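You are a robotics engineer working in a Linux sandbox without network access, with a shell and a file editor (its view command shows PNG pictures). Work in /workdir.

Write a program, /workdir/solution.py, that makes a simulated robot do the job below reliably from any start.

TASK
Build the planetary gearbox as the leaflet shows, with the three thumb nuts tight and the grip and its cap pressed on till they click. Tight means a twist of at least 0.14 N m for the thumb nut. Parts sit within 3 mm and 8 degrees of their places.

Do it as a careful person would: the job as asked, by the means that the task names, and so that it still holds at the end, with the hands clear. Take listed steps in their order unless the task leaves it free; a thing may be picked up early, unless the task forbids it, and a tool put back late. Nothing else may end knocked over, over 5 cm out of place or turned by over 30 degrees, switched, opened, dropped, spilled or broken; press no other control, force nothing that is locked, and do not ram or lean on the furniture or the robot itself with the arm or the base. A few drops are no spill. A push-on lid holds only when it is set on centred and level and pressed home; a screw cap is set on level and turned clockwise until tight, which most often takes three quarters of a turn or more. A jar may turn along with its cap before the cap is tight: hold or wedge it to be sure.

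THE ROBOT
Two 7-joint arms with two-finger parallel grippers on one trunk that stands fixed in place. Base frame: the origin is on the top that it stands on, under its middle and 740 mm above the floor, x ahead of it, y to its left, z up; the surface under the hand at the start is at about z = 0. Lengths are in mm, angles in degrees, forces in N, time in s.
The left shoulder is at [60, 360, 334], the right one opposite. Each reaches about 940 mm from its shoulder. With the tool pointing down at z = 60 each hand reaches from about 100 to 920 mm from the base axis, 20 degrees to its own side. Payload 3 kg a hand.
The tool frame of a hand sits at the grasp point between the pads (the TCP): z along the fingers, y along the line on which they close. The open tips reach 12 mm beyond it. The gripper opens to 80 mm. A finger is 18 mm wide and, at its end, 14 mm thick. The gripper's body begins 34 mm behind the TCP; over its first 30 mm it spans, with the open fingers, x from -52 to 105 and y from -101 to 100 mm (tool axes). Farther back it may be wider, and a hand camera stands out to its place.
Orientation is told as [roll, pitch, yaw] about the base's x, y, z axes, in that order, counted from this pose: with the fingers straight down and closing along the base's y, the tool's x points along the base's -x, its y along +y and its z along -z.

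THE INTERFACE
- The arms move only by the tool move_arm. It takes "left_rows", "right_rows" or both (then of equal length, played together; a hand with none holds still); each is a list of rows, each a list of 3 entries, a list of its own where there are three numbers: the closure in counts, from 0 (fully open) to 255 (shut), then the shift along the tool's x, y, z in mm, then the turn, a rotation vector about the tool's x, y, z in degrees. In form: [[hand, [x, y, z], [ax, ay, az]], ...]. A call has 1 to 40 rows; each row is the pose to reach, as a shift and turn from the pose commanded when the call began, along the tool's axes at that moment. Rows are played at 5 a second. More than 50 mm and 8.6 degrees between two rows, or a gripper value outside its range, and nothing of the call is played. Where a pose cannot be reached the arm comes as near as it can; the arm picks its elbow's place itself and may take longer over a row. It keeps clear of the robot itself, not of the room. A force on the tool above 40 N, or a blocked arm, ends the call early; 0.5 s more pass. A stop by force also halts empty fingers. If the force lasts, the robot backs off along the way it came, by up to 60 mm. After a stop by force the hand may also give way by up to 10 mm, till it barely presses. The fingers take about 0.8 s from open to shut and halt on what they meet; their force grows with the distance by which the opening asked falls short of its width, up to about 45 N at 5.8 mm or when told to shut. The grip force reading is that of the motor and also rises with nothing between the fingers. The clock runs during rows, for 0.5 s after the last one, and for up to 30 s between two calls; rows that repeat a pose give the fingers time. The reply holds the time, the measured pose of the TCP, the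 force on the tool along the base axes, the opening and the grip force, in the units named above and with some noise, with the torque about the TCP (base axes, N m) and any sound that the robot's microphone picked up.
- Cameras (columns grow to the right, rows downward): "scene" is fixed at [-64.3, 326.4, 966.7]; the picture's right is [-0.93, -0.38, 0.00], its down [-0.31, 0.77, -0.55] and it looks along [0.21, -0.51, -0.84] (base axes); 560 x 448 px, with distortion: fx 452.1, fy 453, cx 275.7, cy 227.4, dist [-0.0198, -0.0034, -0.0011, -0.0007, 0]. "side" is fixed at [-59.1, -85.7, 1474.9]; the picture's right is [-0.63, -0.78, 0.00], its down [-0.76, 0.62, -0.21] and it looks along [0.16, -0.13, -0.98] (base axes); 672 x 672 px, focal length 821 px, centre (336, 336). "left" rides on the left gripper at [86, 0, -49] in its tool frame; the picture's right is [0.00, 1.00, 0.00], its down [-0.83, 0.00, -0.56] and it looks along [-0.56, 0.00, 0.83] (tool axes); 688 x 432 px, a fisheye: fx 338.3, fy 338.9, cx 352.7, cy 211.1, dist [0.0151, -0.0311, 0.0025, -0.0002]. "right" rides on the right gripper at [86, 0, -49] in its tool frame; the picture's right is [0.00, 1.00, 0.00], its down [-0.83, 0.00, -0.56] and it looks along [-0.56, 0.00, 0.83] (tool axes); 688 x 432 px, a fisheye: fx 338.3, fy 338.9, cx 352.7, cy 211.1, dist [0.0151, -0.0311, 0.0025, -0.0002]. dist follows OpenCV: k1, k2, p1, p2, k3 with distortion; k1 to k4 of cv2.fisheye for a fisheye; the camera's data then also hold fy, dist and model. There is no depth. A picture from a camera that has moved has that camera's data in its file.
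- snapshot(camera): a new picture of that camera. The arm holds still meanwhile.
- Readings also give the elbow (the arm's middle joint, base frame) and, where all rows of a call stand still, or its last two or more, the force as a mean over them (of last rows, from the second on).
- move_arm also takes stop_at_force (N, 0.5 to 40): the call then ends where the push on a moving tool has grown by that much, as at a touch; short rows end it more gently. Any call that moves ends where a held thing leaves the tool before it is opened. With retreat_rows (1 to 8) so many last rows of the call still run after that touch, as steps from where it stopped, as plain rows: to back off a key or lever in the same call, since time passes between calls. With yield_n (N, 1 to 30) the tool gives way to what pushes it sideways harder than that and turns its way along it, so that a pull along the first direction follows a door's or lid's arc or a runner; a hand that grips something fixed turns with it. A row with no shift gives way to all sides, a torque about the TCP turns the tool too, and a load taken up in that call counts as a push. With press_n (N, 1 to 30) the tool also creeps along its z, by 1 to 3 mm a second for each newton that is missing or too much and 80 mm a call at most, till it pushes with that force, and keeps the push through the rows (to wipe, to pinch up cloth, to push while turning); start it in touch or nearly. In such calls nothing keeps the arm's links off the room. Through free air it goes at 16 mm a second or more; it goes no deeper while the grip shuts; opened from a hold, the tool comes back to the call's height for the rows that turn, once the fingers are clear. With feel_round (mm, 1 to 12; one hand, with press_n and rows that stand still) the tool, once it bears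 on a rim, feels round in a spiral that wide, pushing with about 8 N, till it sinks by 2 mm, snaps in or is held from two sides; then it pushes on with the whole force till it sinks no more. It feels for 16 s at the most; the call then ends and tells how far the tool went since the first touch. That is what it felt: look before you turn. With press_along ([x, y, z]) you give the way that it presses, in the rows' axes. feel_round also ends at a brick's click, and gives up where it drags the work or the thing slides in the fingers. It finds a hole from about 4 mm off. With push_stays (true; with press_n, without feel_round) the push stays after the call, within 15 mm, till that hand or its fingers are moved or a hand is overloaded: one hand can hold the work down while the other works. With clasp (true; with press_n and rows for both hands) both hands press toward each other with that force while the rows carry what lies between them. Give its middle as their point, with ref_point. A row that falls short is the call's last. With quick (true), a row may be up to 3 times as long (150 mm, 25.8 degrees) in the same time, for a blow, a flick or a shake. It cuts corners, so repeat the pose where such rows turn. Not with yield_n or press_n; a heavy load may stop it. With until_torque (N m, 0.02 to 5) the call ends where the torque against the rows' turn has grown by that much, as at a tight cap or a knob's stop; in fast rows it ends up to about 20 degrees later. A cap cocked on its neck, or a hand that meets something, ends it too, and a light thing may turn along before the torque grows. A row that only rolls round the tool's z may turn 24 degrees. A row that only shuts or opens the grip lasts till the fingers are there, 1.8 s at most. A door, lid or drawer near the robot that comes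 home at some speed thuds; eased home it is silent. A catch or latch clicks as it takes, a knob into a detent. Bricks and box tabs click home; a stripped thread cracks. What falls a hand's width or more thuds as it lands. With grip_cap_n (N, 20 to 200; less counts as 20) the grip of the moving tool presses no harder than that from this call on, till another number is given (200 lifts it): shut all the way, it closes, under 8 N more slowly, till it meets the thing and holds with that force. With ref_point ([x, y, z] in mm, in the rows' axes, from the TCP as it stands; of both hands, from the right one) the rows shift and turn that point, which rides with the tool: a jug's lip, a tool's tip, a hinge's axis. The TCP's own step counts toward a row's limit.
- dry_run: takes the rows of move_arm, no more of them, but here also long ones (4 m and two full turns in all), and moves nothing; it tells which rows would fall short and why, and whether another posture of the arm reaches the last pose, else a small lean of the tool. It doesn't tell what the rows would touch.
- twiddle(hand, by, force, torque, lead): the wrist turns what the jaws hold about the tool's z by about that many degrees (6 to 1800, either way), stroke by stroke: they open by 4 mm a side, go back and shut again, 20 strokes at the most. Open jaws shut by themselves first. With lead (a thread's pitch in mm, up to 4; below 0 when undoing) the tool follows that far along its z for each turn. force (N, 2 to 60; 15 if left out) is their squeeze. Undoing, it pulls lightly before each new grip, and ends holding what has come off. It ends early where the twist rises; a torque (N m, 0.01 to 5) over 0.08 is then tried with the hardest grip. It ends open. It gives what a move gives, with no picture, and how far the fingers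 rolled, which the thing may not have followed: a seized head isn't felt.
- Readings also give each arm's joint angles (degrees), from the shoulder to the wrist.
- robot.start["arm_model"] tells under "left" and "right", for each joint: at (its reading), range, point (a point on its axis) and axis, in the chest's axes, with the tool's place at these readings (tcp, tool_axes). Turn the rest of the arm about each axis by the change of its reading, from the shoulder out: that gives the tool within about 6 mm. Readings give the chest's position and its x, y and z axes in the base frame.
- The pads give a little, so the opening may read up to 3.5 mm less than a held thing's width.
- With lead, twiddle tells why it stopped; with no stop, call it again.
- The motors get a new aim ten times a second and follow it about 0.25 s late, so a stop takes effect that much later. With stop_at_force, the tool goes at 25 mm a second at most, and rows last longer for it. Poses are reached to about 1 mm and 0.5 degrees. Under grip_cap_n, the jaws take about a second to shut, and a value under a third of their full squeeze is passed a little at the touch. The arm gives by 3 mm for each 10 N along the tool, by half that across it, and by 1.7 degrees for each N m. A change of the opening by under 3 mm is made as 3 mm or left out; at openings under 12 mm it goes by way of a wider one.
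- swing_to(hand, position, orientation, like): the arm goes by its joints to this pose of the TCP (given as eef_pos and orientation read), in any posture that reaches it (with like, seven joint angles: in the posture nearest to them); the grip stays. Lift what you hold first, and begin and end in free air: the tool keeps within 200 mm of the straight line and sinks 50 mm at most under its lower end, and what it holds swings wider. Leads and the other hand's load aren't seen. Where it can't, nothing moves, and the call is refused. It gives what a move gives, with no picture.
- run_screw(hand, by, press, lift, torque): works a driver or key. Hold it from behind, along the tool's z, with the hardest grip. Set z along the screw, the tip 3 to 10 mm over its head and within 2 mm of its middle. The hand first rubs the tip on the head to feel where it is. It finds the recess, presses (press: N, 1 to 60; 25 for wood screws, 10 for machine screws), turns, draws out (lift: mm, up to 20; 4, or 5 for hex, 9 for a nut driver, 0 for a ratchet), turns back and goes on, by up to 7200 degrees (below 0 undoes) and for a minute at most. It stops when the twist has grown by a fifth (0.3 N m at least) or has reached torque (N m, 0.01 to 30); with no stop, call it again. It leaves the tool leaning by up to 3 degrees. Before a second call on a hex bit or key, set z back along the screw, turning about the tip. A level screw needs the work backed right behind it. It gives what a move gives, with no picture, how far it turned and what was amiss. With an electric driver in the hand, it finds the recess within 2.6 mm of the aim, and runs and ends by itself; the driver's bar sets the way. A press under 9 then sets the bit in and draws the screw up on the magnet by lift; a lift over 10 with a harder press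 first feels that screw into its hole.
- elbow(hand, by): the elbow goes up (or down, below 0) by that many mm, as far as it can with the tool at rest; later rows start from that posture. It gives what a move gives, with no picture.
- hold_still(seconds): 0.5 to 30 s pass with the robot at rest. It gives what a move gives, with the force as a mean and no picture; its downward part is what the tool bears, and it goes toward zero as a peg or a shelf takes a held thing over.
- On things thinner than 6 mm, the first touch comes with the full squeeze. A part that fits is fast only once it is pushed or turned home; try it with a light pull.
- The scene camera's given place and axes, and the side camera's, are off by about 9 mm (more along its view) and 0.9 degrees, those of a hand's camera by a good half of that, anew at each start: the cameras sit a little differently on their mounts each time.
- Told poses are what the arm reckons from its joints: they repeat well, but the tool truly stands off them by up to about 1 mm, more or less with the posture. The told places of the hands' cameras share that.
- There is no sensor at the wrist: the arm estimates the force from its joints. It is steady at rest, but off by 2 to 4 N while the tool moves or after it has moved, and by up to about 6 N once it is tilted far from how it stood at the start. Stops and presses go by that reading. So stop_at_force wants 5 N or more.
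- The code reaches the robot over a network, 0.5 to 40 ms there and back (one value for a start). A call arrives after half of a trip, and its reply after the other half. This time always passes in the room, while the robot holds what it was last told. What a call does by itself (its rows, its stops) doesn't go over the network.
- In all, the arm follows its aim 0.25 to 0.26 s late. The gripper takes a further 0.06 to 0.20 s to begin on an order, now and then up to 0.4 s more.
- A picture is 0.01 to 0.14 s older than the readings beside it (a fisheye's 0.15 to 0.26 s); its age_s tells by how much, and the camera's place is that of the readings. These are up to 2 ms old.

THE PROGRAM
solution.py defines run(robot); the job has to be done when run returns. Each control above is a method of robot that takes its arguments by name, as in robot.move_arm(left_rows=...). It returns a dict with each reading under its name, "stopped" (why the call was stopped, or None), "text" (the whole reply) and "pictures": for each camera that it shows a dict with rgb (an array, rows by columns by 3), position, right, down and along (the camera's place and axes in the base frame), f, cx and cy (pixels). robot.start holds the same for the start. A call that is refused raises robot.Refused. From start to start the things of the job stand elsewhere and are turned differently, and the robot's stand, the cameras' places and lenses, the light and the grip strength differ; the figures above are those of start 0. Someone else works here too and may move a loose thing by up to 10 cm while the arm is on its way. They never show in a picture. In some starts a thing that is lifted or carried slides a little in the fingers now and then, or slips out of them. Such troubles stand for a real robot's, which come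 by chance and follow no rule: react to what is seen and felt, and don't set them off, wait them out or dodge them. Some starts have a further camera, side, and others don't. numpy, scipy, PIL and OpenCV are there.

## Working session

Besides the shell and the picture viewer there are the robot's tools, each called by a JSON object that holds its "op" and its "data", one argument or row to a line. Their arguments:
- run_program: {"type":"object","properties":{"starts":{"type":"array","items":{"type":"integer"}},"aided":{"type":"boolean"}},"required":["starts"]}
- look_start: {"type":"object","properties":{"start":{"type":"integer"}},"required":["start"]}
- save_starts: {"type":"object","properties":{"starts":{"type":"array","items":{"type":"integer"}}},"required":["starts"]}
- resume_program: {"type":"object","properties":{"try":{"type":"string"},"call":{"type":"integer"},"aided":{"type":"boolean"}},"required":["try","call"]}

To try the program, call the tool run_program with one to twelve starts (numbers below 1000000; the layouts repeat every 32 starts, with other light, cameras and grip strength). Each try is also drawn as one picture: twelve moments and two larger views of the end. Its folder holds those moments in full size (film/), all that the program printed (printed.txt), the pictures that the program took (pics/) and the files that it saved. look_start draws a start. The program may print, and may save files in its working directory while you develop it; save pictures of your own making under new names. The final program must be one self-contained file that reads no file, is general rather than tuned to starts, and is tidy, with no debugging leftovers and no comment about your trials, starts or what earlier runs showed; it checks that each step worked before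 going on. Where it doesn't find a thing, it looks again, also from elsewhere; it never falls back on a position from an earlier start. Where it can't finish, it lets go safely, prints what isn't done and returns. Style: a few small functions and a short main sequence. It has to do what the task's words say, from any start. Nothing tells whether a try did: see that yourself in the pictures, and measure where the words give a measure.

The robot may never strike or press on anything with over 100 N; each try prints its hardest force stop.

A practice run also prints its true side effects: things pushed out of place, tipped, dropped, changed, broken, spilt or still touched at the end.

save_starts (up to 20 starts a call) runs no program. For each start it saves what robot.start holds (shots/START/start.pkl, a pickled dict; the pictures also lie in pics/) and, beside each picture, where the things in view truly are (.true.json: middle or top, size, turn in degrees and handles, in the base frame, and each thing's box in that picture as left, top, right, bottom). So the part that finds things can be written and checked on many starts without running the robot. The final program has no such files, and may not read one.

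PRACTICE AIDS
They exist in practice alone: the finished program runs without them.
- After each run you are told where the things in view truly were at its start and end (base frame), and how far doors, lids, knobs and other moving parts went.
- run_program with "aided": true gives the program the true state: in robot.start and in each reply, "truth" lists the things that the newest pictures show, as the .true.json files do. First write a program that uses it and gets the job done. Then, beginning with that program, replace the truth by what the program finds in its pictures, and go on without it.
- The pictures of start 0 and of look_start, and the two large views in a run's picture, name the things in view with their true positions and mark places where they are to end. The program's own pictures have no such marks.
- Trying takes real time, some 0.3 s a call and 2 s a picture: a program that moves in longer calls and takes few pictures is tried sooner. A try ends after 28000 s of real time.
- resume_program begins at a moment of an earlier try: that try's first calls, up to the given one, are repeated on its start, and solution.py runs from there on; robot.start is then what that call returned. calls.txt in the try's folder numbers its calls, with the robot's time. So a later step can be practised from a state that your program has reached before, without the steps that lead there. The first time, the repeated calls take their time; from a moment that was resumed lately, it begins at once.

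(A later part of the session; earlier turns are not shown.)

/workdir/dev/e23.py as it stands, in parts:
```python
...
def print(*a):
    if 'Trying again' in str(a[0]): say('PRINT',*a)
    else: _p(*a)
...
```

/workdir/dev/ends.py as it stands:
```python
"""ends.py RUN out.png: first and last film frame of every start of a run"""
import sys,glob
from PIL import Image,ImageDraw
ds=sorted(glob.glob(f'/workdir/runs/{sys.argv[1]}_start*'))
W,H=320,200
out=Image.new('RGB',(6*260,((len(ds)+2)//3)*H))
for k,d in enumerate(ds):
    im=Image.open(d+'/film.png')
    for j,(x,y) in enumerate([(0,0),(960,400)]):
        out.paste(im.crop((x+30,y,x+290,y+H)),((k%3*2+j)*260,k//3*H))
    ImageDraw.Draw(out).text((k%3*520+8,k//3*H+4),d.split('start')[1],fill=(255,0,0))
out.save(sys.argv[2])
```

{"op": "run_program", "data": {
  "starts": [355,356,357,358,359,360,361,362,363,364,365,372]
}}

```text
start 355: the program ran to its end; ended at 1242 s after 645 calls; force stops 0; side effects: none; picture: runs/047_start355/film.png
truly, at the start (base frame, mm): skate bearing middle [326.0, -234.0, 19.0], turned -101.0 degrees; skate bearing middle [319.0, -270.0, 19.0], turned -101.0 degrees; skate bearing middle [312.0, -305.0, 19.0], turned -101.0 degrees; skate bearing middle [305.0, -340.0, 19.0], turned -101.0 degrees; sun gear middle [270.0, 138.0, 23.0], turned -96.0 degrees; planet gear middle [231.0, 16.0, 12.0], turned 62.0 degrees; planet gear middle [206.0, -248.0, 12.0], turned 109.0 degrees; planet gear middle [451.0, -72.0, 12.0], turned 68.0 degrees; ring gear middle [276.0, 321.0, 8.0], turned 169.0 degrees; three-armed bridge middle [463.0, 61.0, 13.0], turned -179.0 degrees; thumb nut middle [14.0, 208.0, 7.0], turned -10.0 degrees; thumb nut middle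 [497.0, 135.0, 7.0], turned -9.0 degrees; thumb nut middle [430.0, 406.0, 7.0], turned -123.0 degrees; hand grip middle [468.0, -226.0, 18.0], turned 148.0 degrees; centre cap middle [302.0, -159.0, 8.0], turned 2.0 degrees; gearbox leaflet middle [639.0, 12.0, 133.0], turned -92.0 degrees
truly, at the end (base frame, mm): skate bearing middle [340.0, 0.0, 18.0], turned -87.0 degrees; skate bearing middle [382.0, 0.0, 18.0], turned -77.0 degrees; skate bearing middle [319.0, 37.0, 18.0], turned -88.0 degrees; skate bearing middle [319.0, -37.0, 18.0], turned -102.0 degrees; sun gear middle [340.0, 0.0, 36.0], turned -90.0 degrees; planet gear middle [319.0, 37.0, 26.0], turned 152.0 degrees; planet gear middle [319.0, -37.0, 26.0], turned 120.0 degrees; planet gear middle [382.0, 0.0, 26.0], turned 29.0 degrees; ring gear middle [340.0, 0.0, 20.0], turned 150.0 degrees; three-armed bridge middle [335.0, -9.0, 34.0], turned 150.0 degrees; thumb nut middle [319.0, -36.0, 54.0], turned 49.0 degrees; thumb nut middle [382.0, 0.0, 54.0], turned 6.0 degrees; thumb nut middle [319.0, 36.0, 54.0], turned 180.0 degrees; hand grip middle [340.0, 0.0, 65.0], turned -150.0 degrees; centre cap middle [340.0, 0.0, 83.0], turned 17.0 degrees
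The gearbox is built.

start 356: the program ran to its end; ended at 1306 s after 704 calls; force stops 0; side effects: none; picture: runs/047_start356/film.png
truly, at the start (base frame, mm): skate bearing middle [133.0, 153.0, 19.0], turned -98.0 degrees; skate bearing middle [128.0, 117.0, 19.0], turned -98.0 degrees; skate bearing middle [123.0, 82.0, 19.0], turned -98.0 degrees; skate bearing middle [118.0, 46.0, 19.0], turned -98.0 degrees; sun gear middle [432.0, 49.0, 23.0], turned -92.0 degrees; planet gear middle [169.0, -202.0, 12.0], turned -144.0 degrees; planet gear middle [354.0, 49.0, 12.0], turned -1.0 degrees; planet gear middle [462.0, 227.0, 12.0], turned -58.0 degrees; ring gear middle [413.0, 401.0, 8.0], turned -4.0 degrees; three-armed bridge middle [243.0, 264.0, 13.0], turned 167.0 degrees; thumb nut middle [241.0, 531.0, 7.0], turned 101.0 degrees; thumb nut middle [238.0, 350.0, 7.0], turned -30.0 degrees; thumb nut middle [559.0, 460.0, 7.0], turned 78.0 degrees; hand grip middle [432.0, -57.0, 18.0], turned 92.0 degrees; centre cap middle [233.0, 3.0, 8.0], turned -64.0 degrees; gearbox leaflet middle [634.0, 194.0, 133.0], turned -88.0 degrees
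truly, at the end (base frame, mm): skate bearing middle [382.0, 200.0, 18.0], turned -155.0 degrees; skate bearing middle [319.0, 237.0, 18.0], turned -116.0 degrees; skate bearing middle [319.0, 164.0, 18.0], turned -111.0 degrees; sun gear middle [340.0, 200.0, 36.0], turned -90.0 degrees; planet gear middle [319.0, 164.0, 26.0], turned -150.0 degrees; planet gear middle [382.0, 200.0, 26.0], turned -32.0 degrees; planet gear middle [319.0, 237.0, 26.0], turned 2.0 degrees; ring gear middle [339.0, 199.0, 20.0], turned 0.0 degrees; three-armed bridge middle [335.0, 191.0, 34.0], turned 150.0 degrees; thumb nut middle [382.0, 200.0, 54.0], turned 174.0 degrees; thumb nut middle [319.0, 236.0, 54.0], turned -60.0 degrees; thumb nut middle [319.0, 164.0, 54.0], turned -84.0 degrees; hand grip middle [340.0, 200.0, 65.0], turned 119.0 degrees; centre cap middle [340.0, 200.0, 83.0], turned -64.0 degrees
The gearbox is built.

start 357: the program ran to its end; ended at 1420 s after 781 calls; force stops 0; side effects: none; picture: runs/047_start357/film.png
truly, at the start (base frame, mm): skate bearing middle [247.0, -32.0, 19.0], turned -65.0 degrees; skate bearing middle [263.0, -64.0, 19.0], turned -65.0 degrees; skate bearing middle [278.0, -97.0, 19.0], turned -65.0 degrees; skate bearing middle [293.0, -129.0, 19.0], turned -65.0 degrees; sun gear middle [110.0, 10.0, 23.0], turned -10.0 degrees; planet gear middle [156.0, -264.0, 12.0], turned -115.0 degrees; planet gear middle [56.0, -94.0, 12.0], turned 108.0 degrees; planet gear middle [429.0, -192.0, 12.0], turned 77.0 degrees; ring gear middle [319.0, 349.0, 8.0], turned -133.0 degrees; three-armed bridge middle [394.0, -31.0, 13.0], turned 103.0 degrees; thumb nut middle [205.0, 524.0, 7.0], turned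 86.0 degrees; thumb nut middle [203.0, 150.0, 7.0], turned -172.0 degrees; thumb nut middle [120.0, 88.0, 7.0], turned -158.0 degrees; hand grip middle [244.0, 53.0, 18.0], turned -39.0 degrees; centre cap middle [312.0, -312.0, 8.0], turned -110.0 degrees; gearbox leaflet middle [627.0, 126.0, 133.0], turned -94.0 degrees
truly, at the end (base frame, mm): skate bearing middle [382.0, 100.0, 18.0], turned -34.0 degrees; skate bearing middle [319.0, 136.0, 18.0], turned -52.0 degrees; skate bearing middle [340.0, 100.0, 18.0], turned -64.0 degrees; skate bearing middle [319.0, 64.0, 18.0], turned -78.0 degrees; sun gear middle [340.0, 100.0, 36.0], turned 30.0 degrees; planet gear middle [319.0, 64.0, 26.0], turned 178.0 degrees; planet gear middle [319.0, 136.0, 26.0], turned -90.0 degrees; planet gear middle [382.0, 100.0, 26.0], turned 122.0 degrees; ring gear middle [339.0, 101.0, 20.0], turned -80.0 degrees; three-armed bridge middle [335.0, 91.0, 34.0], turned 150.0 degrees; thumb nut middle [319.0, 64.0, 54.0], turned -1.0 degrees; thumb nut middle [382.0, 100.0, 54.0], turned 156.0 degrees; thumb nut middle [319.0, 136.0, 54.0], turned -178.0 degrees; hand grip middle [340.0, 100.0, 65.0], turned -59.0 degrees; centre cap middle [340.0, 100.0, 83.0], turned -96.0 degrees
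Trying again, since the ring gear has tipped in the fingers.
The gearbox is built.

start 358: the program ran to its end; ended at 1674 s after 935 calls; force stops 0; side effects: none; picture: runs/047_start358/film.png
truly, at the start (base frame, mm): skate bearing middle [216.0, -207.0, 19.0], turned -93.0 degrees; skate bearing middle [215.0, -243.0, 19.0], turned -93.0 degrees; skate bearing middle [213.0, -279.0, 19.0], turned -93.0 degrees; skate bearing middle [212.0, -315.0, 19.0], turned -93.0 degrees; sun gear middle [272.0, -447.0, 23.0], turned -121.0 degrees; planet gear middle [156.0, -91.0, 12.0], turned 68.0 degrees; planet gear middle [323.0, -155.0, 12.0], turned 64.0 degrees; planet gear middle [305.0, -234.0, 12.0], turned -127.0 degrees; ring gear middle [-2.0, 167.0, 8.0], turned 48.0 degrees; three-armed bridge middle [299.0, 294.0, 13.0], turned -7.0 degrees; thumb nut middle [379.0, 210.0, 7.0], turned 45.0 degrees; thumb nut middle [201.0, 425.0, 7.0], turned -5.0 degrees; thumb nut middle [171.0, -24.0, 7.0], turned 32.0 degrees; hand grip middle [66.0, -112.0, 18.0], turned -48.0 degrees; centre cap middle [277.0, -308.0, 8.0], turned -100.0 degrees; gearbox leaflet middle [530.0, -18.0, 133.0], turned -85.0 degrees
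truly, at the end (base frame, mm): skate bearing middle [290.0, -50.0, 18.0], turned -52.0 degrees; skate bearing middle [332.0, -50.0, 18.0], turned -32.0 degrees; skate bearing middle [269.0, -14.0, 18.0], turned -34.0 degrees; skate bearing middle [269.0, -86.0, 18.0], turned -33.0 degrees; sun gear middle [290.0, -50.0, 36.0], turned 150.0 degrees; planet gear middle [269.0, -13.0, 26.0], turned 90.0 degrees; planet gear middle [332.0, -50.0, 26.0], turned 121.0 degrees; planet gear middle [269.0, -87.0, 26.0], turned -150.0 degrees; ring gear middle [291.0, -50.0, 20.0], turned 0.0 degrees; three-armed bridge middle [301.0, -50.0, 34.0], turned -90.0 degrees; thumb nut middle [269.0, -14.0, 54.0], turned 89.0 degrees; thumb nut middle [269.0, -86.0, 54.0], turned -20.0 degrees; thumb nut middle [332.0, -50.0, 54.0], turned 31.0 degrees; hand grip middle [290.0, -50.0, 65.0], turned 60.0 degrees; centre cap middle [290.0, -50.0, 83.0], turned -71.0 degrees
Trying again, since stopped in row 5 (right hand): the held thing left the tool; the commanded pose is now the measured one.
Trying again, since no ring gear is to be seen.
Trying again, since the thumb nut has left the fingers.
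The gearbox is built.

start 359: the program ran to its end; ended at 1246 s after 671 calls; force stops 0; side effects: none; picture: runs/047_start359/film.png
truly, at the start (base frame, mm): skate bearing middle [177.0, -68.0, 19.0], turned -74.0 degrees; skate bearing middle [187.0, -102.0, 19.0], turned -74.0 degrees; skate bearing middle [197.0, -137.0, 19.0], turned -74.0 degrees; skate bearing middle [207.0, -171.0, 19.0], turned -74.0 degrees; sun gear middle [218.0, 12.0, 23.0], turned -122.0 degrees; planet gear middle [353.0, -108.0, 12.0], turned 178.0 degrees; planet gear middle [453.0, -236.0, 12.0], turned 147.0 degrees; planet gear middle [352.0, -23.0, 12.0], turned -136.0 degrees; ring gear middle [213.0, 345.0, 8.0], turned -14.0 degrees; three-armed bridge middle [429.0, 225.0, 13.0], turned -16.0 degrees; thumb nut middle [434.0, 522.0, 7.0], turned -180.0 degrees; thumb nut middle [425.0, 423.0, 7.0], turned -86.0 degrees; hand grip middle [264.0, -277.0, 18.0], turned -165.0 degrees; centre cap middle [276.0, -157.0, 8.0], turned 80.0 degrees; printed pot middle [660.0, -320.0, 35.0], turned -90.0 degrees; gearbox leaflet middle [634.0, 100.0, 133.0], turned -90.0 degrees
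truly, at the end (base frame, mm): skate bearing middle [382.0, 100.0, 18.0], turned -34.0 degrees; skate bearing middle [319.0, 136.0, 18.0], turned -42.0 degrees; skate bearing middle [340.0, 100.0, 18.0], turned -58.0 degrees; skate bearing middle [319.0, 64.0, 18.0], turned -78.0 degrees; sun gear middle [340.0, 100.0, 36.0], turned -120.0 degrees; planet gear middle [319.0, 136.0, 26.0], turned -180.0 degrees; planet gear middle [320.0, 64.0, 26.0], turned 90.0 degrees; planet gear middle [382.0, 100.0, 26.0], turned -90.0 degrees; ring gear middle [340.0, 99.0, 20.0], turned -60.0 degrees; three-armed bridge middle [335.0, 109.0, 34.0], turned 30.0 degrees; thumb nut middle [319.0, 64.0, 54.0], turned -89.0 degrees; thumb nut middle [382.0, 100.0, 54.0], turned 128.0 degrees; thumb nut middle [319.0, 136.0, 54.0], turned -126.0 degrees; hand grip middle [340.0, 100.0, 65.0], turned -120.0 degrees; centre cap middle [340.0, 100.0, 83.0], turned 110.0 degrees
Trying again, since stopped in row 8 (right hand): the held thing left the tool; the commanded pose is now the measured one.
The gearbox is built.

start 360: the program ran to its end; ended at 1211 s after 653 calls; force stops 0; side effects: none; picture: runs/047_start360/film.png
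truly, at the start (base frame, mm): skate bearing middle [252.0, -37.0, 19.0], turned -67.0 degrees; skate bearing middle [266.0, -70.0, 19.0], turned -67.0 degrees; skate bearing middle [280.0, -104.0, 19.0], turned -67.0 degrees; skate bearing middle [294.0, -137.0, 19.0], turned -67.0 degrees; sun gear middle [145.0, -71.0, 23.0], turned 84.0 degrees; planet gear middle [172.0, 150.0, 12.0], turned -138.0 degrees; planet gear middle [417.0, -201.0, 12.0], turned 169.0 degrees; planet gear middle [405.0, 225.0, 12.0], turned 30.0 degrees; ring gear middle [256.0, 356.0, 8.0], turned -7.0 degrees; three-armed bridge middle [369.0, 572.0, 13.0], turned -159.0 degrees; thumb nut middle [550.0, 374.0, 7.0], turned 148.0 degrees; thumb nut middle [242.0, 480.0, 7.0], turned 161.0 degrees; thumb nut middle [512.0, 321.0, 7.0], turned 101.0 degrees; hand grip middle [205.0, -237.0, 18.0], turned 61.0 degrees; centre cap middle [409.0, -308.0, 8.0], turned -109.0 degrees; gearbox leaflet middle [642.0, 92.0, 133.0], turned -90.0 degrees
truly, at the end (base frame, mm): skate bearing middle [382.0, 100.0, 18.0], turned -36.0 degrees; skate bearing middle [340.0, 100.0, 18.0], turned -68.0 degrees; skate bearing middle [319.0, 136.0, 18.0], turned -54.0 degrees; skate bearing middle [319.0, 64.0, 18.0], turned -83.0 degrees; sun gear middle [340.0, 100.0, 36.0], turned 120.0 degrees; planet gear middle [319.0, 64.0, 26.0], turned -150.0 degrees; planet gear middle [319.0, 136.0, 26.0], turned -178.0 degrees; planet gear middle [382.0, 100.0, 26.0], turned 60.0 degrees; ring gear middle [340.0, 99.0, 20.0], turned -20.0 degrees; three-armed bridge middle [335.0, 91.0, 34.0], turned 150.0 degrees; thumb nut middle [319.0, 136.0, 54.0], turned 117.0 degrees; thumb nut middle [319.0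, 64.0, 54.0], turned -147.0 degrees; thumb nut middle [382.0, 100.0, 54.0], turned 88.0 degrees; hand grip middle [340.0, 100.0, 65.0], turned 120.0 degrees; centre cap middle [340.0, 100.0, 83.0], turned -65.0 degrees
Trying again, since stopped in row 4 (left hand): the held thing left the tool; the commanded pose is now the measured one.
The gearbox is built.

start 361: the program ran to its end; ended at 1258 s after 682 calls; force stops 0; side effects: none; picture: runs/047_start361/film.png
truly, at the start (base frame, mm): skate bearing middle [197.0, -124.0, 19.0], turned -122.0 degrees; skate bearing middle [178.0, -155.0, 19.0], turned -122.0 degrees; skate bearing middle [159.0, -185.0, 19.0], turned -122.0 degrees; skate bearing middle [140.0, -216.0, 19.0], turned -122.0 degrees; sun gear middle [483.0, -254.0, 23.0], turned 88.0 degrees; planet gear middle [407.0, -208.0, 12.0], turned 94.0 degrees; planet gear middle [431.0, -106.0, 12.0], turned 42.0 degrees; planet gear middle [457.0, 10.0, 12.0], turned 115.0 degrees; ring gear middle [310.0, 223.0, 8.0], turned -88.0 degrees; three-armed bridge middle [314.0, 476.0, 13.0], turned 90.0 degrees; thumb nut middle [440.0, 355.0, 7.0], turned -116.0 degrees; thumb nut middle [63.0, 151.0, 7.0], turned -138.0 degrees; thumb nut middle [236.0, 103.0, 7.0], turned -118.0 degrees; hand grip middle [219.0, 6.0, 18.0], turned 138.0 degrees; centre cap middle [331.0, -313.0, 8.0], turned 8.0 degrees; printed pot middle [660.0, -420.0, 35.0], turned -90.0 degrees
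truly, at the end (base frame, mm): skate bearing middle [340.0, 0.0, 18.0], turned -93.0 degrees; skate bearing middle [382.0, 0.0, 18.0], turned -77.0 degrees; skate bearing middle [319.0, 36.0, 18.0], turned -93.0 degrees; skate bearing middle [319.0, -36.0, 18.0], turned -106.0 degrees; sun gear middle [340.0, 0.0, 36.0], turned 60.0 degrees; planet gear middle [319.0, -36.0, 26.0], turned 60.0 degrees; planet gear middle [319.0, 36.0, 26.0], turned 30.0 degrees; planet gear middle [382.0, 0.0, 26.0], turned 120.0 degrees; ring gear middle [340.0, -1.0, 20.0], turned -110.0 degrees; three-armed bridge middle [335.0, 9.0, 34.0], turned 30.0 degrees; thumb nut middle [319.0, 36.0, 54.0], turned -157.0 degrees; thumb nut middle [319.0, -36.0, 54.0], turned 145.0 degrees; thumb nut middle [382.0, 0.0, 54.0], turned -149.0 degrees; hand grip middle [340.0, 0.0, 65.0], turned 121.0 degrees; centre cap middle [340.0, 0.0, 83.0], turned 22.0 degrees
The gearbox is built.

start 362: the program ran to its end; ended at 1231 s after 649 calls; force stops 0; side effects: none; picture: runs/047_start362/film.png
truly, at the start (base frame, mm): skate bearing middle [258.0, -61.0, 19.0], turned -102.0 degrees; skate bearing middle [250.0, -96.0, 19.0], turned -102.0 degrees; skate bearing middle [243.0, -132.0, 19.0], turned -102.0 degrees; skate bearing middle [235.0, -167.0, 19.0], turned -102.0 degrees; sun gear middle [344.0, -106.0, 23.0], turned 59.0 degrees; planet gear middle [424.0, -283.0, 12.0], turned -24.0 degrees; planet gear middle [497.0, -237.0, 12.0], turned -87.0 degrees; planet gear middle [127.0, -65.0, 12.0], turned 128.0 degrees; ring gear middle [312.0, 388.0, 8.0], turned 118.0 degrees; three-armed bridge middle [456.0, -55.0, 13.0], turned -125.0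 degrees; thumb nut middle [509.0, 382.0, 7.0], turned -24.0 degrees; thumb nut middle [296.0, 212.0, 7.0], turned -67.0 degrees; thumb nut middle [466.0, 245.0, 7.0], turned -158.0 degrees; hand grip middle [213.0, -278.0, 18.0], turned -130.0 degrees; centre cap middle [328.0, 5.0, 8.0], turned -107.0 degrees; gearbox leaflet middle [639.0, 102.0, 133.0], turned -92.0 degrees
truly, at the end (base frame, mm): skate bearing middle [340.0, 100.0, 18.0], turned -103.0 degrees; skate bearing middle [382.0, 100.0, 18.0], turned -118.0 degrees; skate bearing middle [319.0, 137.0, 18.0], turned -74.0 degrees; skate bearing middle [319.0, 64.0, 18.0], turned -123.0 degrees; sun gear middle [340.0, 100.0, 36.0], turned 60.0 degrees; planet gear middle [319.0, 136.0, 26.0], turned 2.0 degrees; planet gear middle [382.0, 99.0, 26.0], turned -31.0 degrees; planet gear middle [319.0, 64.0, 26.0], turned -150.0 degrees; ring gear middle [340.0, 99.0, 20.0], turned 110.0 degrees; three-armed bridge middle [351.0, 100.0, 34.0], turned -90.0 degrees; thumb nut middle [319.0, 64.0, 54.0], turned -95.0 degrees; thumb nut middle [382.0, 100.0, 54.0], turned -94.0 degrees; thumb nut middle [319.0, 136.0, 54.0], turned -124.0 degrees; hand grip middle [340.0, 100.0, 65.0], turned -60.0 degrees; centre cap middle [340.0, 100.0, 83.0], turned -83.0 degrees
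The gearbox is built.

start 363: the program ran to its end; ended at 1422 s after 779 calls; force stops 0; side effects: none; picture: runs/047_start363/film.png
truly, at the start (base frame, mm): skate bearing middle [246.0, -202.0, 19.0], turned -93.0 degrees; skate bearing middle [244.0, -238.0, 19.0], turned -93.0 degrees; skate bearing middle [242.0, -274.0, 19.0], turned -93.0 degrees; skate bearing middle [240.0, -310.0, 19.0], turned -93.0 degrees; sun gear middle [369.0, -164.0, 23.0], turned -136.0 degrees; planet gear middle [410.0, -417.0, 12.0], turned -11.0 degrees; planet gear middle [88.0, -164.0, 12.0], turned 68.0 degrees; planet gear middle [376.0, -270.0, 12.0], turned -175.0 degrees; ring gear middle [294.0, 193.0, 8.0], turned -3.0 degrees; three-armed bridge middle [455.0, 149.0, 13.0], turned 120.0 degrees; thumb nut middle [40.0, 144.0, 7.0], turned 56.0 degrees; thumb nut middle [281.0, 372.0, 7.0], turned -176.0 degrees; thumb nut middle [468.0, 283.0, 7.0], turned 13.0 degrees; hand grip middle [472.0, -16.0, 18.0], turned 162.0 degrees; centre cap middle [190.0, -63.0, 8.0], turned 0.0 degrees; gearbox leaflet middle [634.0, 0.0, 133.0], turned -90.0 degrees
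truly, at the end (base frame, mm): skate bearing middle [340.0, 0.0, 18.0], turned -78.0 degrees; skate bearing middle [382.0, 0.0, 18.0], turned -55.0 degrees; skate bearing middle [319.0, 37.0, 18.0], turned -32.0 degrees; skate bearing middle [319.0, -36.0, 18.0], turned -34.0 degrees; sun gear middle [340.0, 0.0, 36.0], turned -121.0 degrees; planet gear middle [319.0, 37.0, 26.0], turned 90.0 degrees; planet gear middle [319.0, -36.0, 26.0], turned 60.0 degrees; planet gear middle [382.0, 0.0, 26.0], turned -120.0 degrees; ring gear middle [340.0, 1.0, 20.0], turned -30.0 degrees; three-armed bridge middle [335.0, -9.0, 34.0], turned 150.0 degrees; thumb nut middle [319.0, -36.0, 54.0], turned 101.0 degrees; thumb nut middle [319.0, 36.0, 54.0], turned -160.0 degrees; thumb nut middle [382.0, 0.0, 54.0], turned -41.0 degrees; hand grip middle [340.0, 0.0, 65.0], turned -151.0 degrees; centre cap middle [340.0, 0.0, 83.0], turned -15.0 degrees
Trying again, since the thumb nut has left the fingers.
Trying again, since stopped in row 5 (right hand): the held thing left the tool; the commanded pose is now the measured one.
The gearbox is built.

start 364: the program ran to its end; ended at 1275 s after 673 calls; force stops 0; side effects: none; picture: runs/047_start364/film.png
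truly, at the start (base frame, mm): skate bearing middle [117.0, -50.0, 19.0], turned -90.0 degrees; skate bearing middle [117.0, -86.0, 19.0], turned -90.0 degrees; skate bearing middle [117.0, -122.0, 19.0], turned -90.0 degrees; skate bearing middle [116.0, -158.0, 19.0], turned -90.0 degrees; sun gear middle [449.0, -15.0, 23.0], turned -131.0 degrees; planet gear middle [399.0, -256.0, 12.0], turned -63.0 degrees; planet gear middle [165.0, -263.0, 12.0], turned -72.0 degrees; planet gear middle [221.0, -53.0, 12.0], turned 89.0 degrees; ring gear middle [232.0, 206.0, 8.0], turned -167.0 degrees; three-armed bridge middle [458.0, 105.0, 13.0], turned 106.0 degrees; thumb nut middle [179.0, 75.0, 7.0], turned -116.0 degrees; thumb nut middle [359.0, 120.0, 7.0], turned -56.0 degrees; thumb nut middle [269.0, 416.0, 7.0], turned -76.0 degrees; hand grip middle [410.0, -372.0, 18.0], turned 9.0 degrees; centre cap middle [471.0, -298.0, 8.0], turned -125.0 degrees; notebook middle [620.0, 480.0, 7.0], turned -12.0 degrees
truly, at the end (base frame, mm): skate bearing middle [319.0, -36.0, 18.0], turned -89.0 degrees; skate bearing middle [340.0, 0.0, 18.0], turned -59.0 degrees; skate bearing middle [382.0, 0.0, 18.0], turned -45.0 degrees; skate bearing middle [319.0, 36.0, 18.0], turned -57.0 degrees; sun gear middle [340.0, 0.0, 36.0], turned -150.0 degrees; planet gear middle [319.0, 36.0, 26.0], turned -58.0 degrees; planet gear middle [319.0, -36.0, 26.0], turned -150.0 degrees; planet gear middle [382.0, 0.0, 26.0], turned 119.0 degrees; ring gear middle [340.0, -1.0, 20.0], turned 160.0 degrees; three-armed bridge middle [335.0, -9.0, 34.0], turned 150.0 degrees; thumb nut middle [319.0, 36.0, 54.0], turned -118.0 degrees; thumb nut middle [382.0, 0.0, 54.0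], turned -56.0 degrees; thumb nut middle [319.0, -36.0, 54.0], turned -149.0 degrees; hand grip middle [340.0, 0.0, 65.0], turned 90.0 degrees; centre cap middle [340.0, 0.0, 83.0], turned -80.0 degrees
The gearbox is built.

start 365: the program ran to its end; ended at 1357 s after 733 calls; force stops 0; side effects: none; picture: runs/047_start365/film.png
truly, at the start (base frame, mm): skate bearing middle [255.0, -278.0, 19.0], turned -90.0 degrees; skate bearing middle [255.0, -314.0, 19.0], turned -90.0 degrees; skate bearing middle [256.0, -350.0, 19.0], turned -90.0 degrees; skate bearing middle [256.0, -386.0, 19.0], turned -90.0 degrees; sun gear middle [159.0, -63.0, 23.0], turned 97.0 degrees; planet gear middle [208.0, -470.0, 12.0], turned 48.0 degrees; planet gear middle [492.0, -423.0, 12.0], turned 47.0 degrees; planet gear middle [371.0, -341.0, 12.0], turned -165.0 degrees; ring gear middle [298.0, 84.0, 8.0], turned -170.0 degrees; three-armed bridge middle [466.0, -49.0, 13.0], turned 96.0 degrees; thumb nut middle [135.0, 240.0, 7.0], turned -14.0 degrees; thumb nut middle [478.0, 201.0, 7.0], turned 168.0 degrees; thumb nut middle [97.0, 62.0, 7.0], turned -112.0 degrees; hand grip middle [457.0, -540.0, 18.0], turned 54.0 degrees; centre cap middle [153.0, -192.0, 8.0], turned 127.0 degrees; gearbox leaflet middle [630.0, -126.0, 133.0], turned -90.0 degrees
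truly, at the end (base frame, mm): skate bearing middle [340.0, -100.0, 18.0], turned -46.0 degrees; skate bearing middle [382.0, -100.0, 18.0], turned -13.0 degrees; skate bearing middle [319.0, -136.0, 18.0], turned -30.0 degrees; skate bearing middle [319.0, -64.0, 18.0], turned -76.0 degrees; sun gear middle [340.0, -100.0, 36.0], turned 119.0 degrees; planet gear middle [319.0, -136.0, 26.0], turned 149.0 degrees; planet gear middle [319.0, -64.0, 26.0], turned 150.0 degrees; planet gear middle [382.0, -100.0, 26.0], turned -119.0 degrees; ring gear middle [340.0, -100.0, 20.0], turned -150.0 degrees; three-armed bridge middle [335.0, -91.0, 34.0], turned 30.0 degrees; thumb nut middle [319.0, -136.0, 54.0], turned 15.0 degrees; thumb nut middle [382.0, -100.0, 54.0], turned 140.0 degrees; thumb nut middle [319.0, -64.0, 54.0], turned 128.0 degrees; hand grip middle [340.0, -100.0, 65.0], turned 150.0 degrees; centre cap middle [340.0, -100.0, 83.0], turned 142.0 degrees
Trying again, since the bridge is not between the fingers.
The gearbox is built.

start 372: the program ran to its end; ended at 1252 s after 687 calls; force stops 0; side effects: none; picture: runs/047_start372/film.png
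truly, at the start (base frame, mm): skate bearing middle [202.0, -19.0, 19.0], turned -92.0 degrees; skate bearing middle [201.0, -55.0, 19.0], turned -92.0 degrees; skate bearing middle [200.0, -91.0, 19.0], turned -92.0 degrees; skate bearing middle [198.0, -127.0, 19.0], turned -92.0 degrees; sun gear middle [412.0, -147.0, 23.0], turned 37.0 degrees; planet gear middle [380.0, -253.0, 12.0], turned -170.0 degrees; planet gear middle [149.0, 127.0, 12.0], turned -157.0 degrees; planet gear middle [152.0, -228.0, 12.0], turned 72.0 degrees; ring gear middle [280.0, 279.0, 8.0], turned -95.0 degrees; three-armed bridge middle [446.0, 26.0, 13.0], turned 132.0 degrees; thumb nut middle [411.0, 382.0, 7.0], turned 179.0 degrees; thumb nut middle [262.0, 438.0, 7.0], turned 138.0 degrees; thumb nut middle [346.0, 453.0, 7.0], turned 123.0 degrees; hand grip middle [417.0, 186.0, 18.0], turned 100.0 degrees; centre cap middle [302.0, -222.0, 8.0], turned 130.0 degrees; gearbox leaflet middle [643.0, 38.0, 133.0], turned -90.0 degrees
truly, at the end (base frame, mm): skate bearing middle [340.0, 100.0, 18.0], turned -92.0 degrees; skate bearing middle [382.0, 100.0, 18.0], turned -101.0 degrees; skate bearing middle [319.0, 64.0, 18.0], turned -94.0 degrees; skate bearing middle [319.0, 136.0, 18.0], turned -49.0 degrees; sun gear middle [340.0, 100.0, 36.0], turned 29.0 degrees; planet gear middle [382.0, 100.0, 26.0], turned -121.0 degrees; planet gear middle [319.0, 136.0, 26.0], turned -118.0 degrees; planet gear middle [319.0, 64.0, 26.0], turned 90.0 degrees; ring gear middle [340.0, 99.0, 20.0], turned -120.0 degrees; three-armed bridge middle [335.0, 91.0, 34.0], turned 150.0 degrees; thumb nut middle [382.0, 100.0, 54.0], turned 133.0 degrees; thumb nut middle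 [319.0, 64.0, 54.0], turned -177.0 degrees; thumb nut middle [319.0, 136.0, 54.0], turned -159.0 degrees; hand grip middle [340.0, 100.0, 65.0], turned 61.0 degrees; centre cap middle [340.0, 100.0, 83.0], turned 145.0 degrees
Trying again, since the planet gear is not between the fingers.
The gearbox is built.
```

```bash
cd /workdir; cmp solution.py dev/old/v047/solution.py && echo same; cd dev; python3 ends.py 047 /tmp/e.png; python3 - <<'E'
L=[l.split() for l in open('/workdir/runs/047_start356/calls.txt')]
c={'move_arm':'m','swing_to':'S','dry_run':'d','hold_still':'h','snapshot':'P','twiddle':'T'}
s=''.join(c.get(x[-1],'?') for x in L)
for i in range(100,350,50): print(L[i][0],L[i][1],s[i:i+50])
import re
print([ (m.start(), s[:m.start()].count('P')) for m in re.finditer('Pmmmm',s)])
E
cat pm.py; ls ../runs/047_start356/pics | grep png | sed -n 25,75p | tr '\n' ' '
```

```text
same
101 92.8 PSSSdhPSdhPSdhPmSSSdhPdmmhPmhPmmSdhPmmmmmmmmmmmSdh
151 167.6 PmSdhPdmmhPmhPmmSSSdhPmmmmmSdhPmSdhPdmmhPmhPmmSdhP
201 222.5 mmmmmSdhPmSdhPdmmhPmhPmmSdhPmmmmmSdhPmSdhPdmmhPmhP
251 278.9 mSSSdhPmmmmmSdhPmSdhPdmmhPmhPmSdhPmmmmmSdhPmSdhPdm
301 332.2 mhPmhPmSdhPmmmmmSdhPmSSSdhPdmmhPmhPmSdhPmmmmmSdhPm
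[(135, 28), (171, 33), (199, 38), (227, 43), (256, 48), (283, 53), (310, 58), (339, 63), (368, 69), (401, 75), (433, 80), (475, 86), (521, 94), (567, 100), (611, 108), (656, 115), (665, 116), (689, 120), (698, 121)]
"""pm.py RUN_start out cols scale n0 n1 : montage of the pictures whose snapshot call numbers lie in n0..n1 (no log needed)"""
import sys,glob,cv2,json,numpy as np
from mont import mont
run,out,cols,scale,n0,n1=sys.argv[1],sys.argv[2],int(sys.argv[3]),float(sys.argv[4]),int(sys.argv[5]),int(sys.argv[6])
F=sorted([f for f in glob.glob(f'/workdir/runs/{run}/pics/*.png') if not f.split('/')[-1].startswith('000_')],key=lambda f:int(f.split('/')[-1].split('_')[0]))
N=[int(l.split()[0]) for l in open(f'/workdir/runs/{run}/calls.txt') if 'snapshot' in l]
ims=[]
for n,f in zip(N[::-1],F[::-1]):
    if n0<=n<=n1:
        im=cv2.imread(f)[::-1,::-1]
        if len(sys.argv)>7: im=im[40:330,190:490]
        im=cv2.resize(im,None,fx=scale,fy=scale,interpolation=cv2.INTER_AREA);cv2.putText(im,f"{n} {f.split('/')[-1][:-4]}",(2,12),0,.42,(255,255,0));ims.insert(0,im)
mont(out,cols,1,ims)
112_left.png 116_left.png 123_left.png 128_left.png 132_left.png 140_right.png 146_right.png 149_right.png 156_right.png 173_right.png 178_right.png 184_right.png 187_right.png 196_right.png 206_right.png 211_right.png 217_right.png 220_right.png 227_right.png 237_right.png 242_right.png 247_right.png 251_right.png 257_right.png 267_right.png 272_right.png 278_right.png 281_right.png 288_right.png 298_right.png 303_right.png 308_right.png 312_right.png 317_right.png 327_right.png 332_right.png 337_right.png 340_right.png 346_right.png 355_right.png 363_left.png 368_left.png 371_left.png 376_left.png 386_left.png 391_left.png 397_left.png 400_left.png 403_left.png 407_left.png 417_left.png 
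```

View /tmp/e.png

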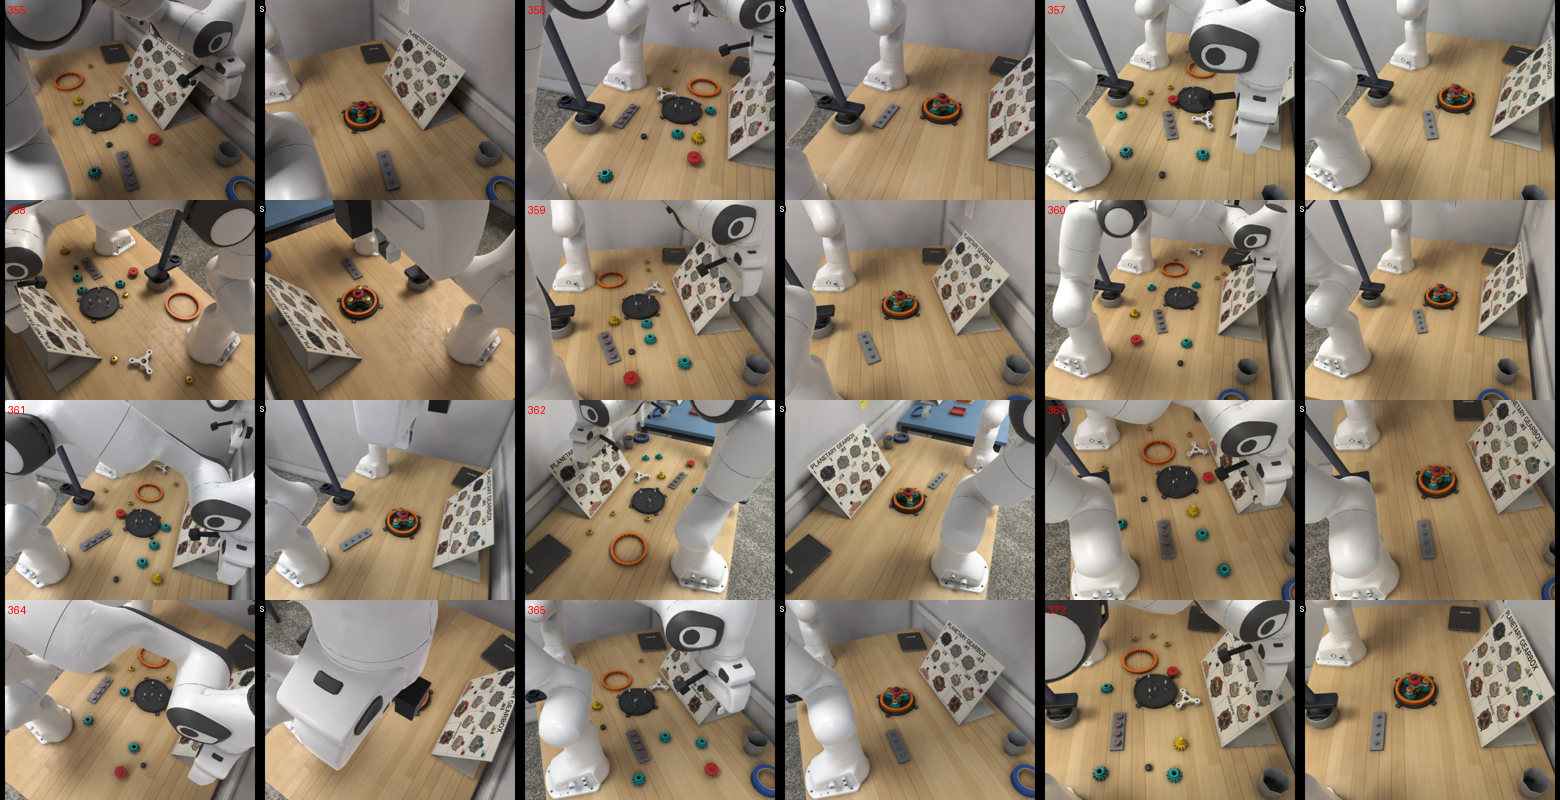

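```bash
cd /workdir/dev; python3 - <<'E'
import cv2,numpy as np
ims=[cv2.resize(cv2.imread(f'/workdir/runs/047_start356/pics/{n}_right.png')[::-1,::-1][40:360,150:530],None,fx=1.2,fy=1.2) for n in (173,267,288)]
cv2.imwrite('/tmp/b.png',np.hstack(ims))
E
```

```text
(no output)
```

View /tmp/b.png

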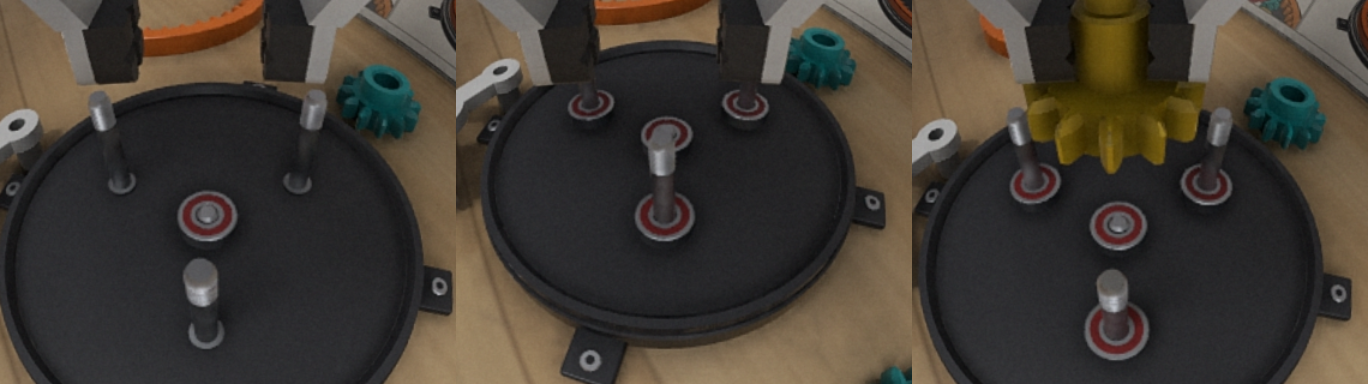

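```bash
cd /workdir; cmp solution.py runs/047_start355/solution.py && echo "identical to the tested file"; grep -nE "open\(|pickle|truth|imwrite|imread|np\.(load|save)|TODO|debug|trial run|start [0-9]|run [0-9]" solution.py; grep -n "print(" solution.py; awk 'length>125' solution.py | wc -l; tail -18 solution.py
```

```text
identical to the tested file
1600:            print(f"Trying again, since {trouble}.")
1617:        print("The gearbox is built.")
1619:        print(f"Stopped, since {trouble}. Not done:", ", ".join(seat.kind.name for seat in SEATS[len(bench.built):]))
0

def withdraw(bench):
    """Lets go safely and takes the hands out of the way."""
    for step in (free_hands, free_hands, Bench.park, Bench.park):
        with contextlib.suppress(Trouble):
            step(bench)


def run(robot):
    bench = Bench(robot)
    try:
        bench.survey()
        for seat in SEATS:
            build(bench, seat)
        print("The gearbox is built.")
    except Trouble as trouble:
        print(f"Stopped, since {trouble}. Not done:", ", ".join(seat.kind.name for seat in SEATS[len(bench.built):]))
    withdraw(bench)
```

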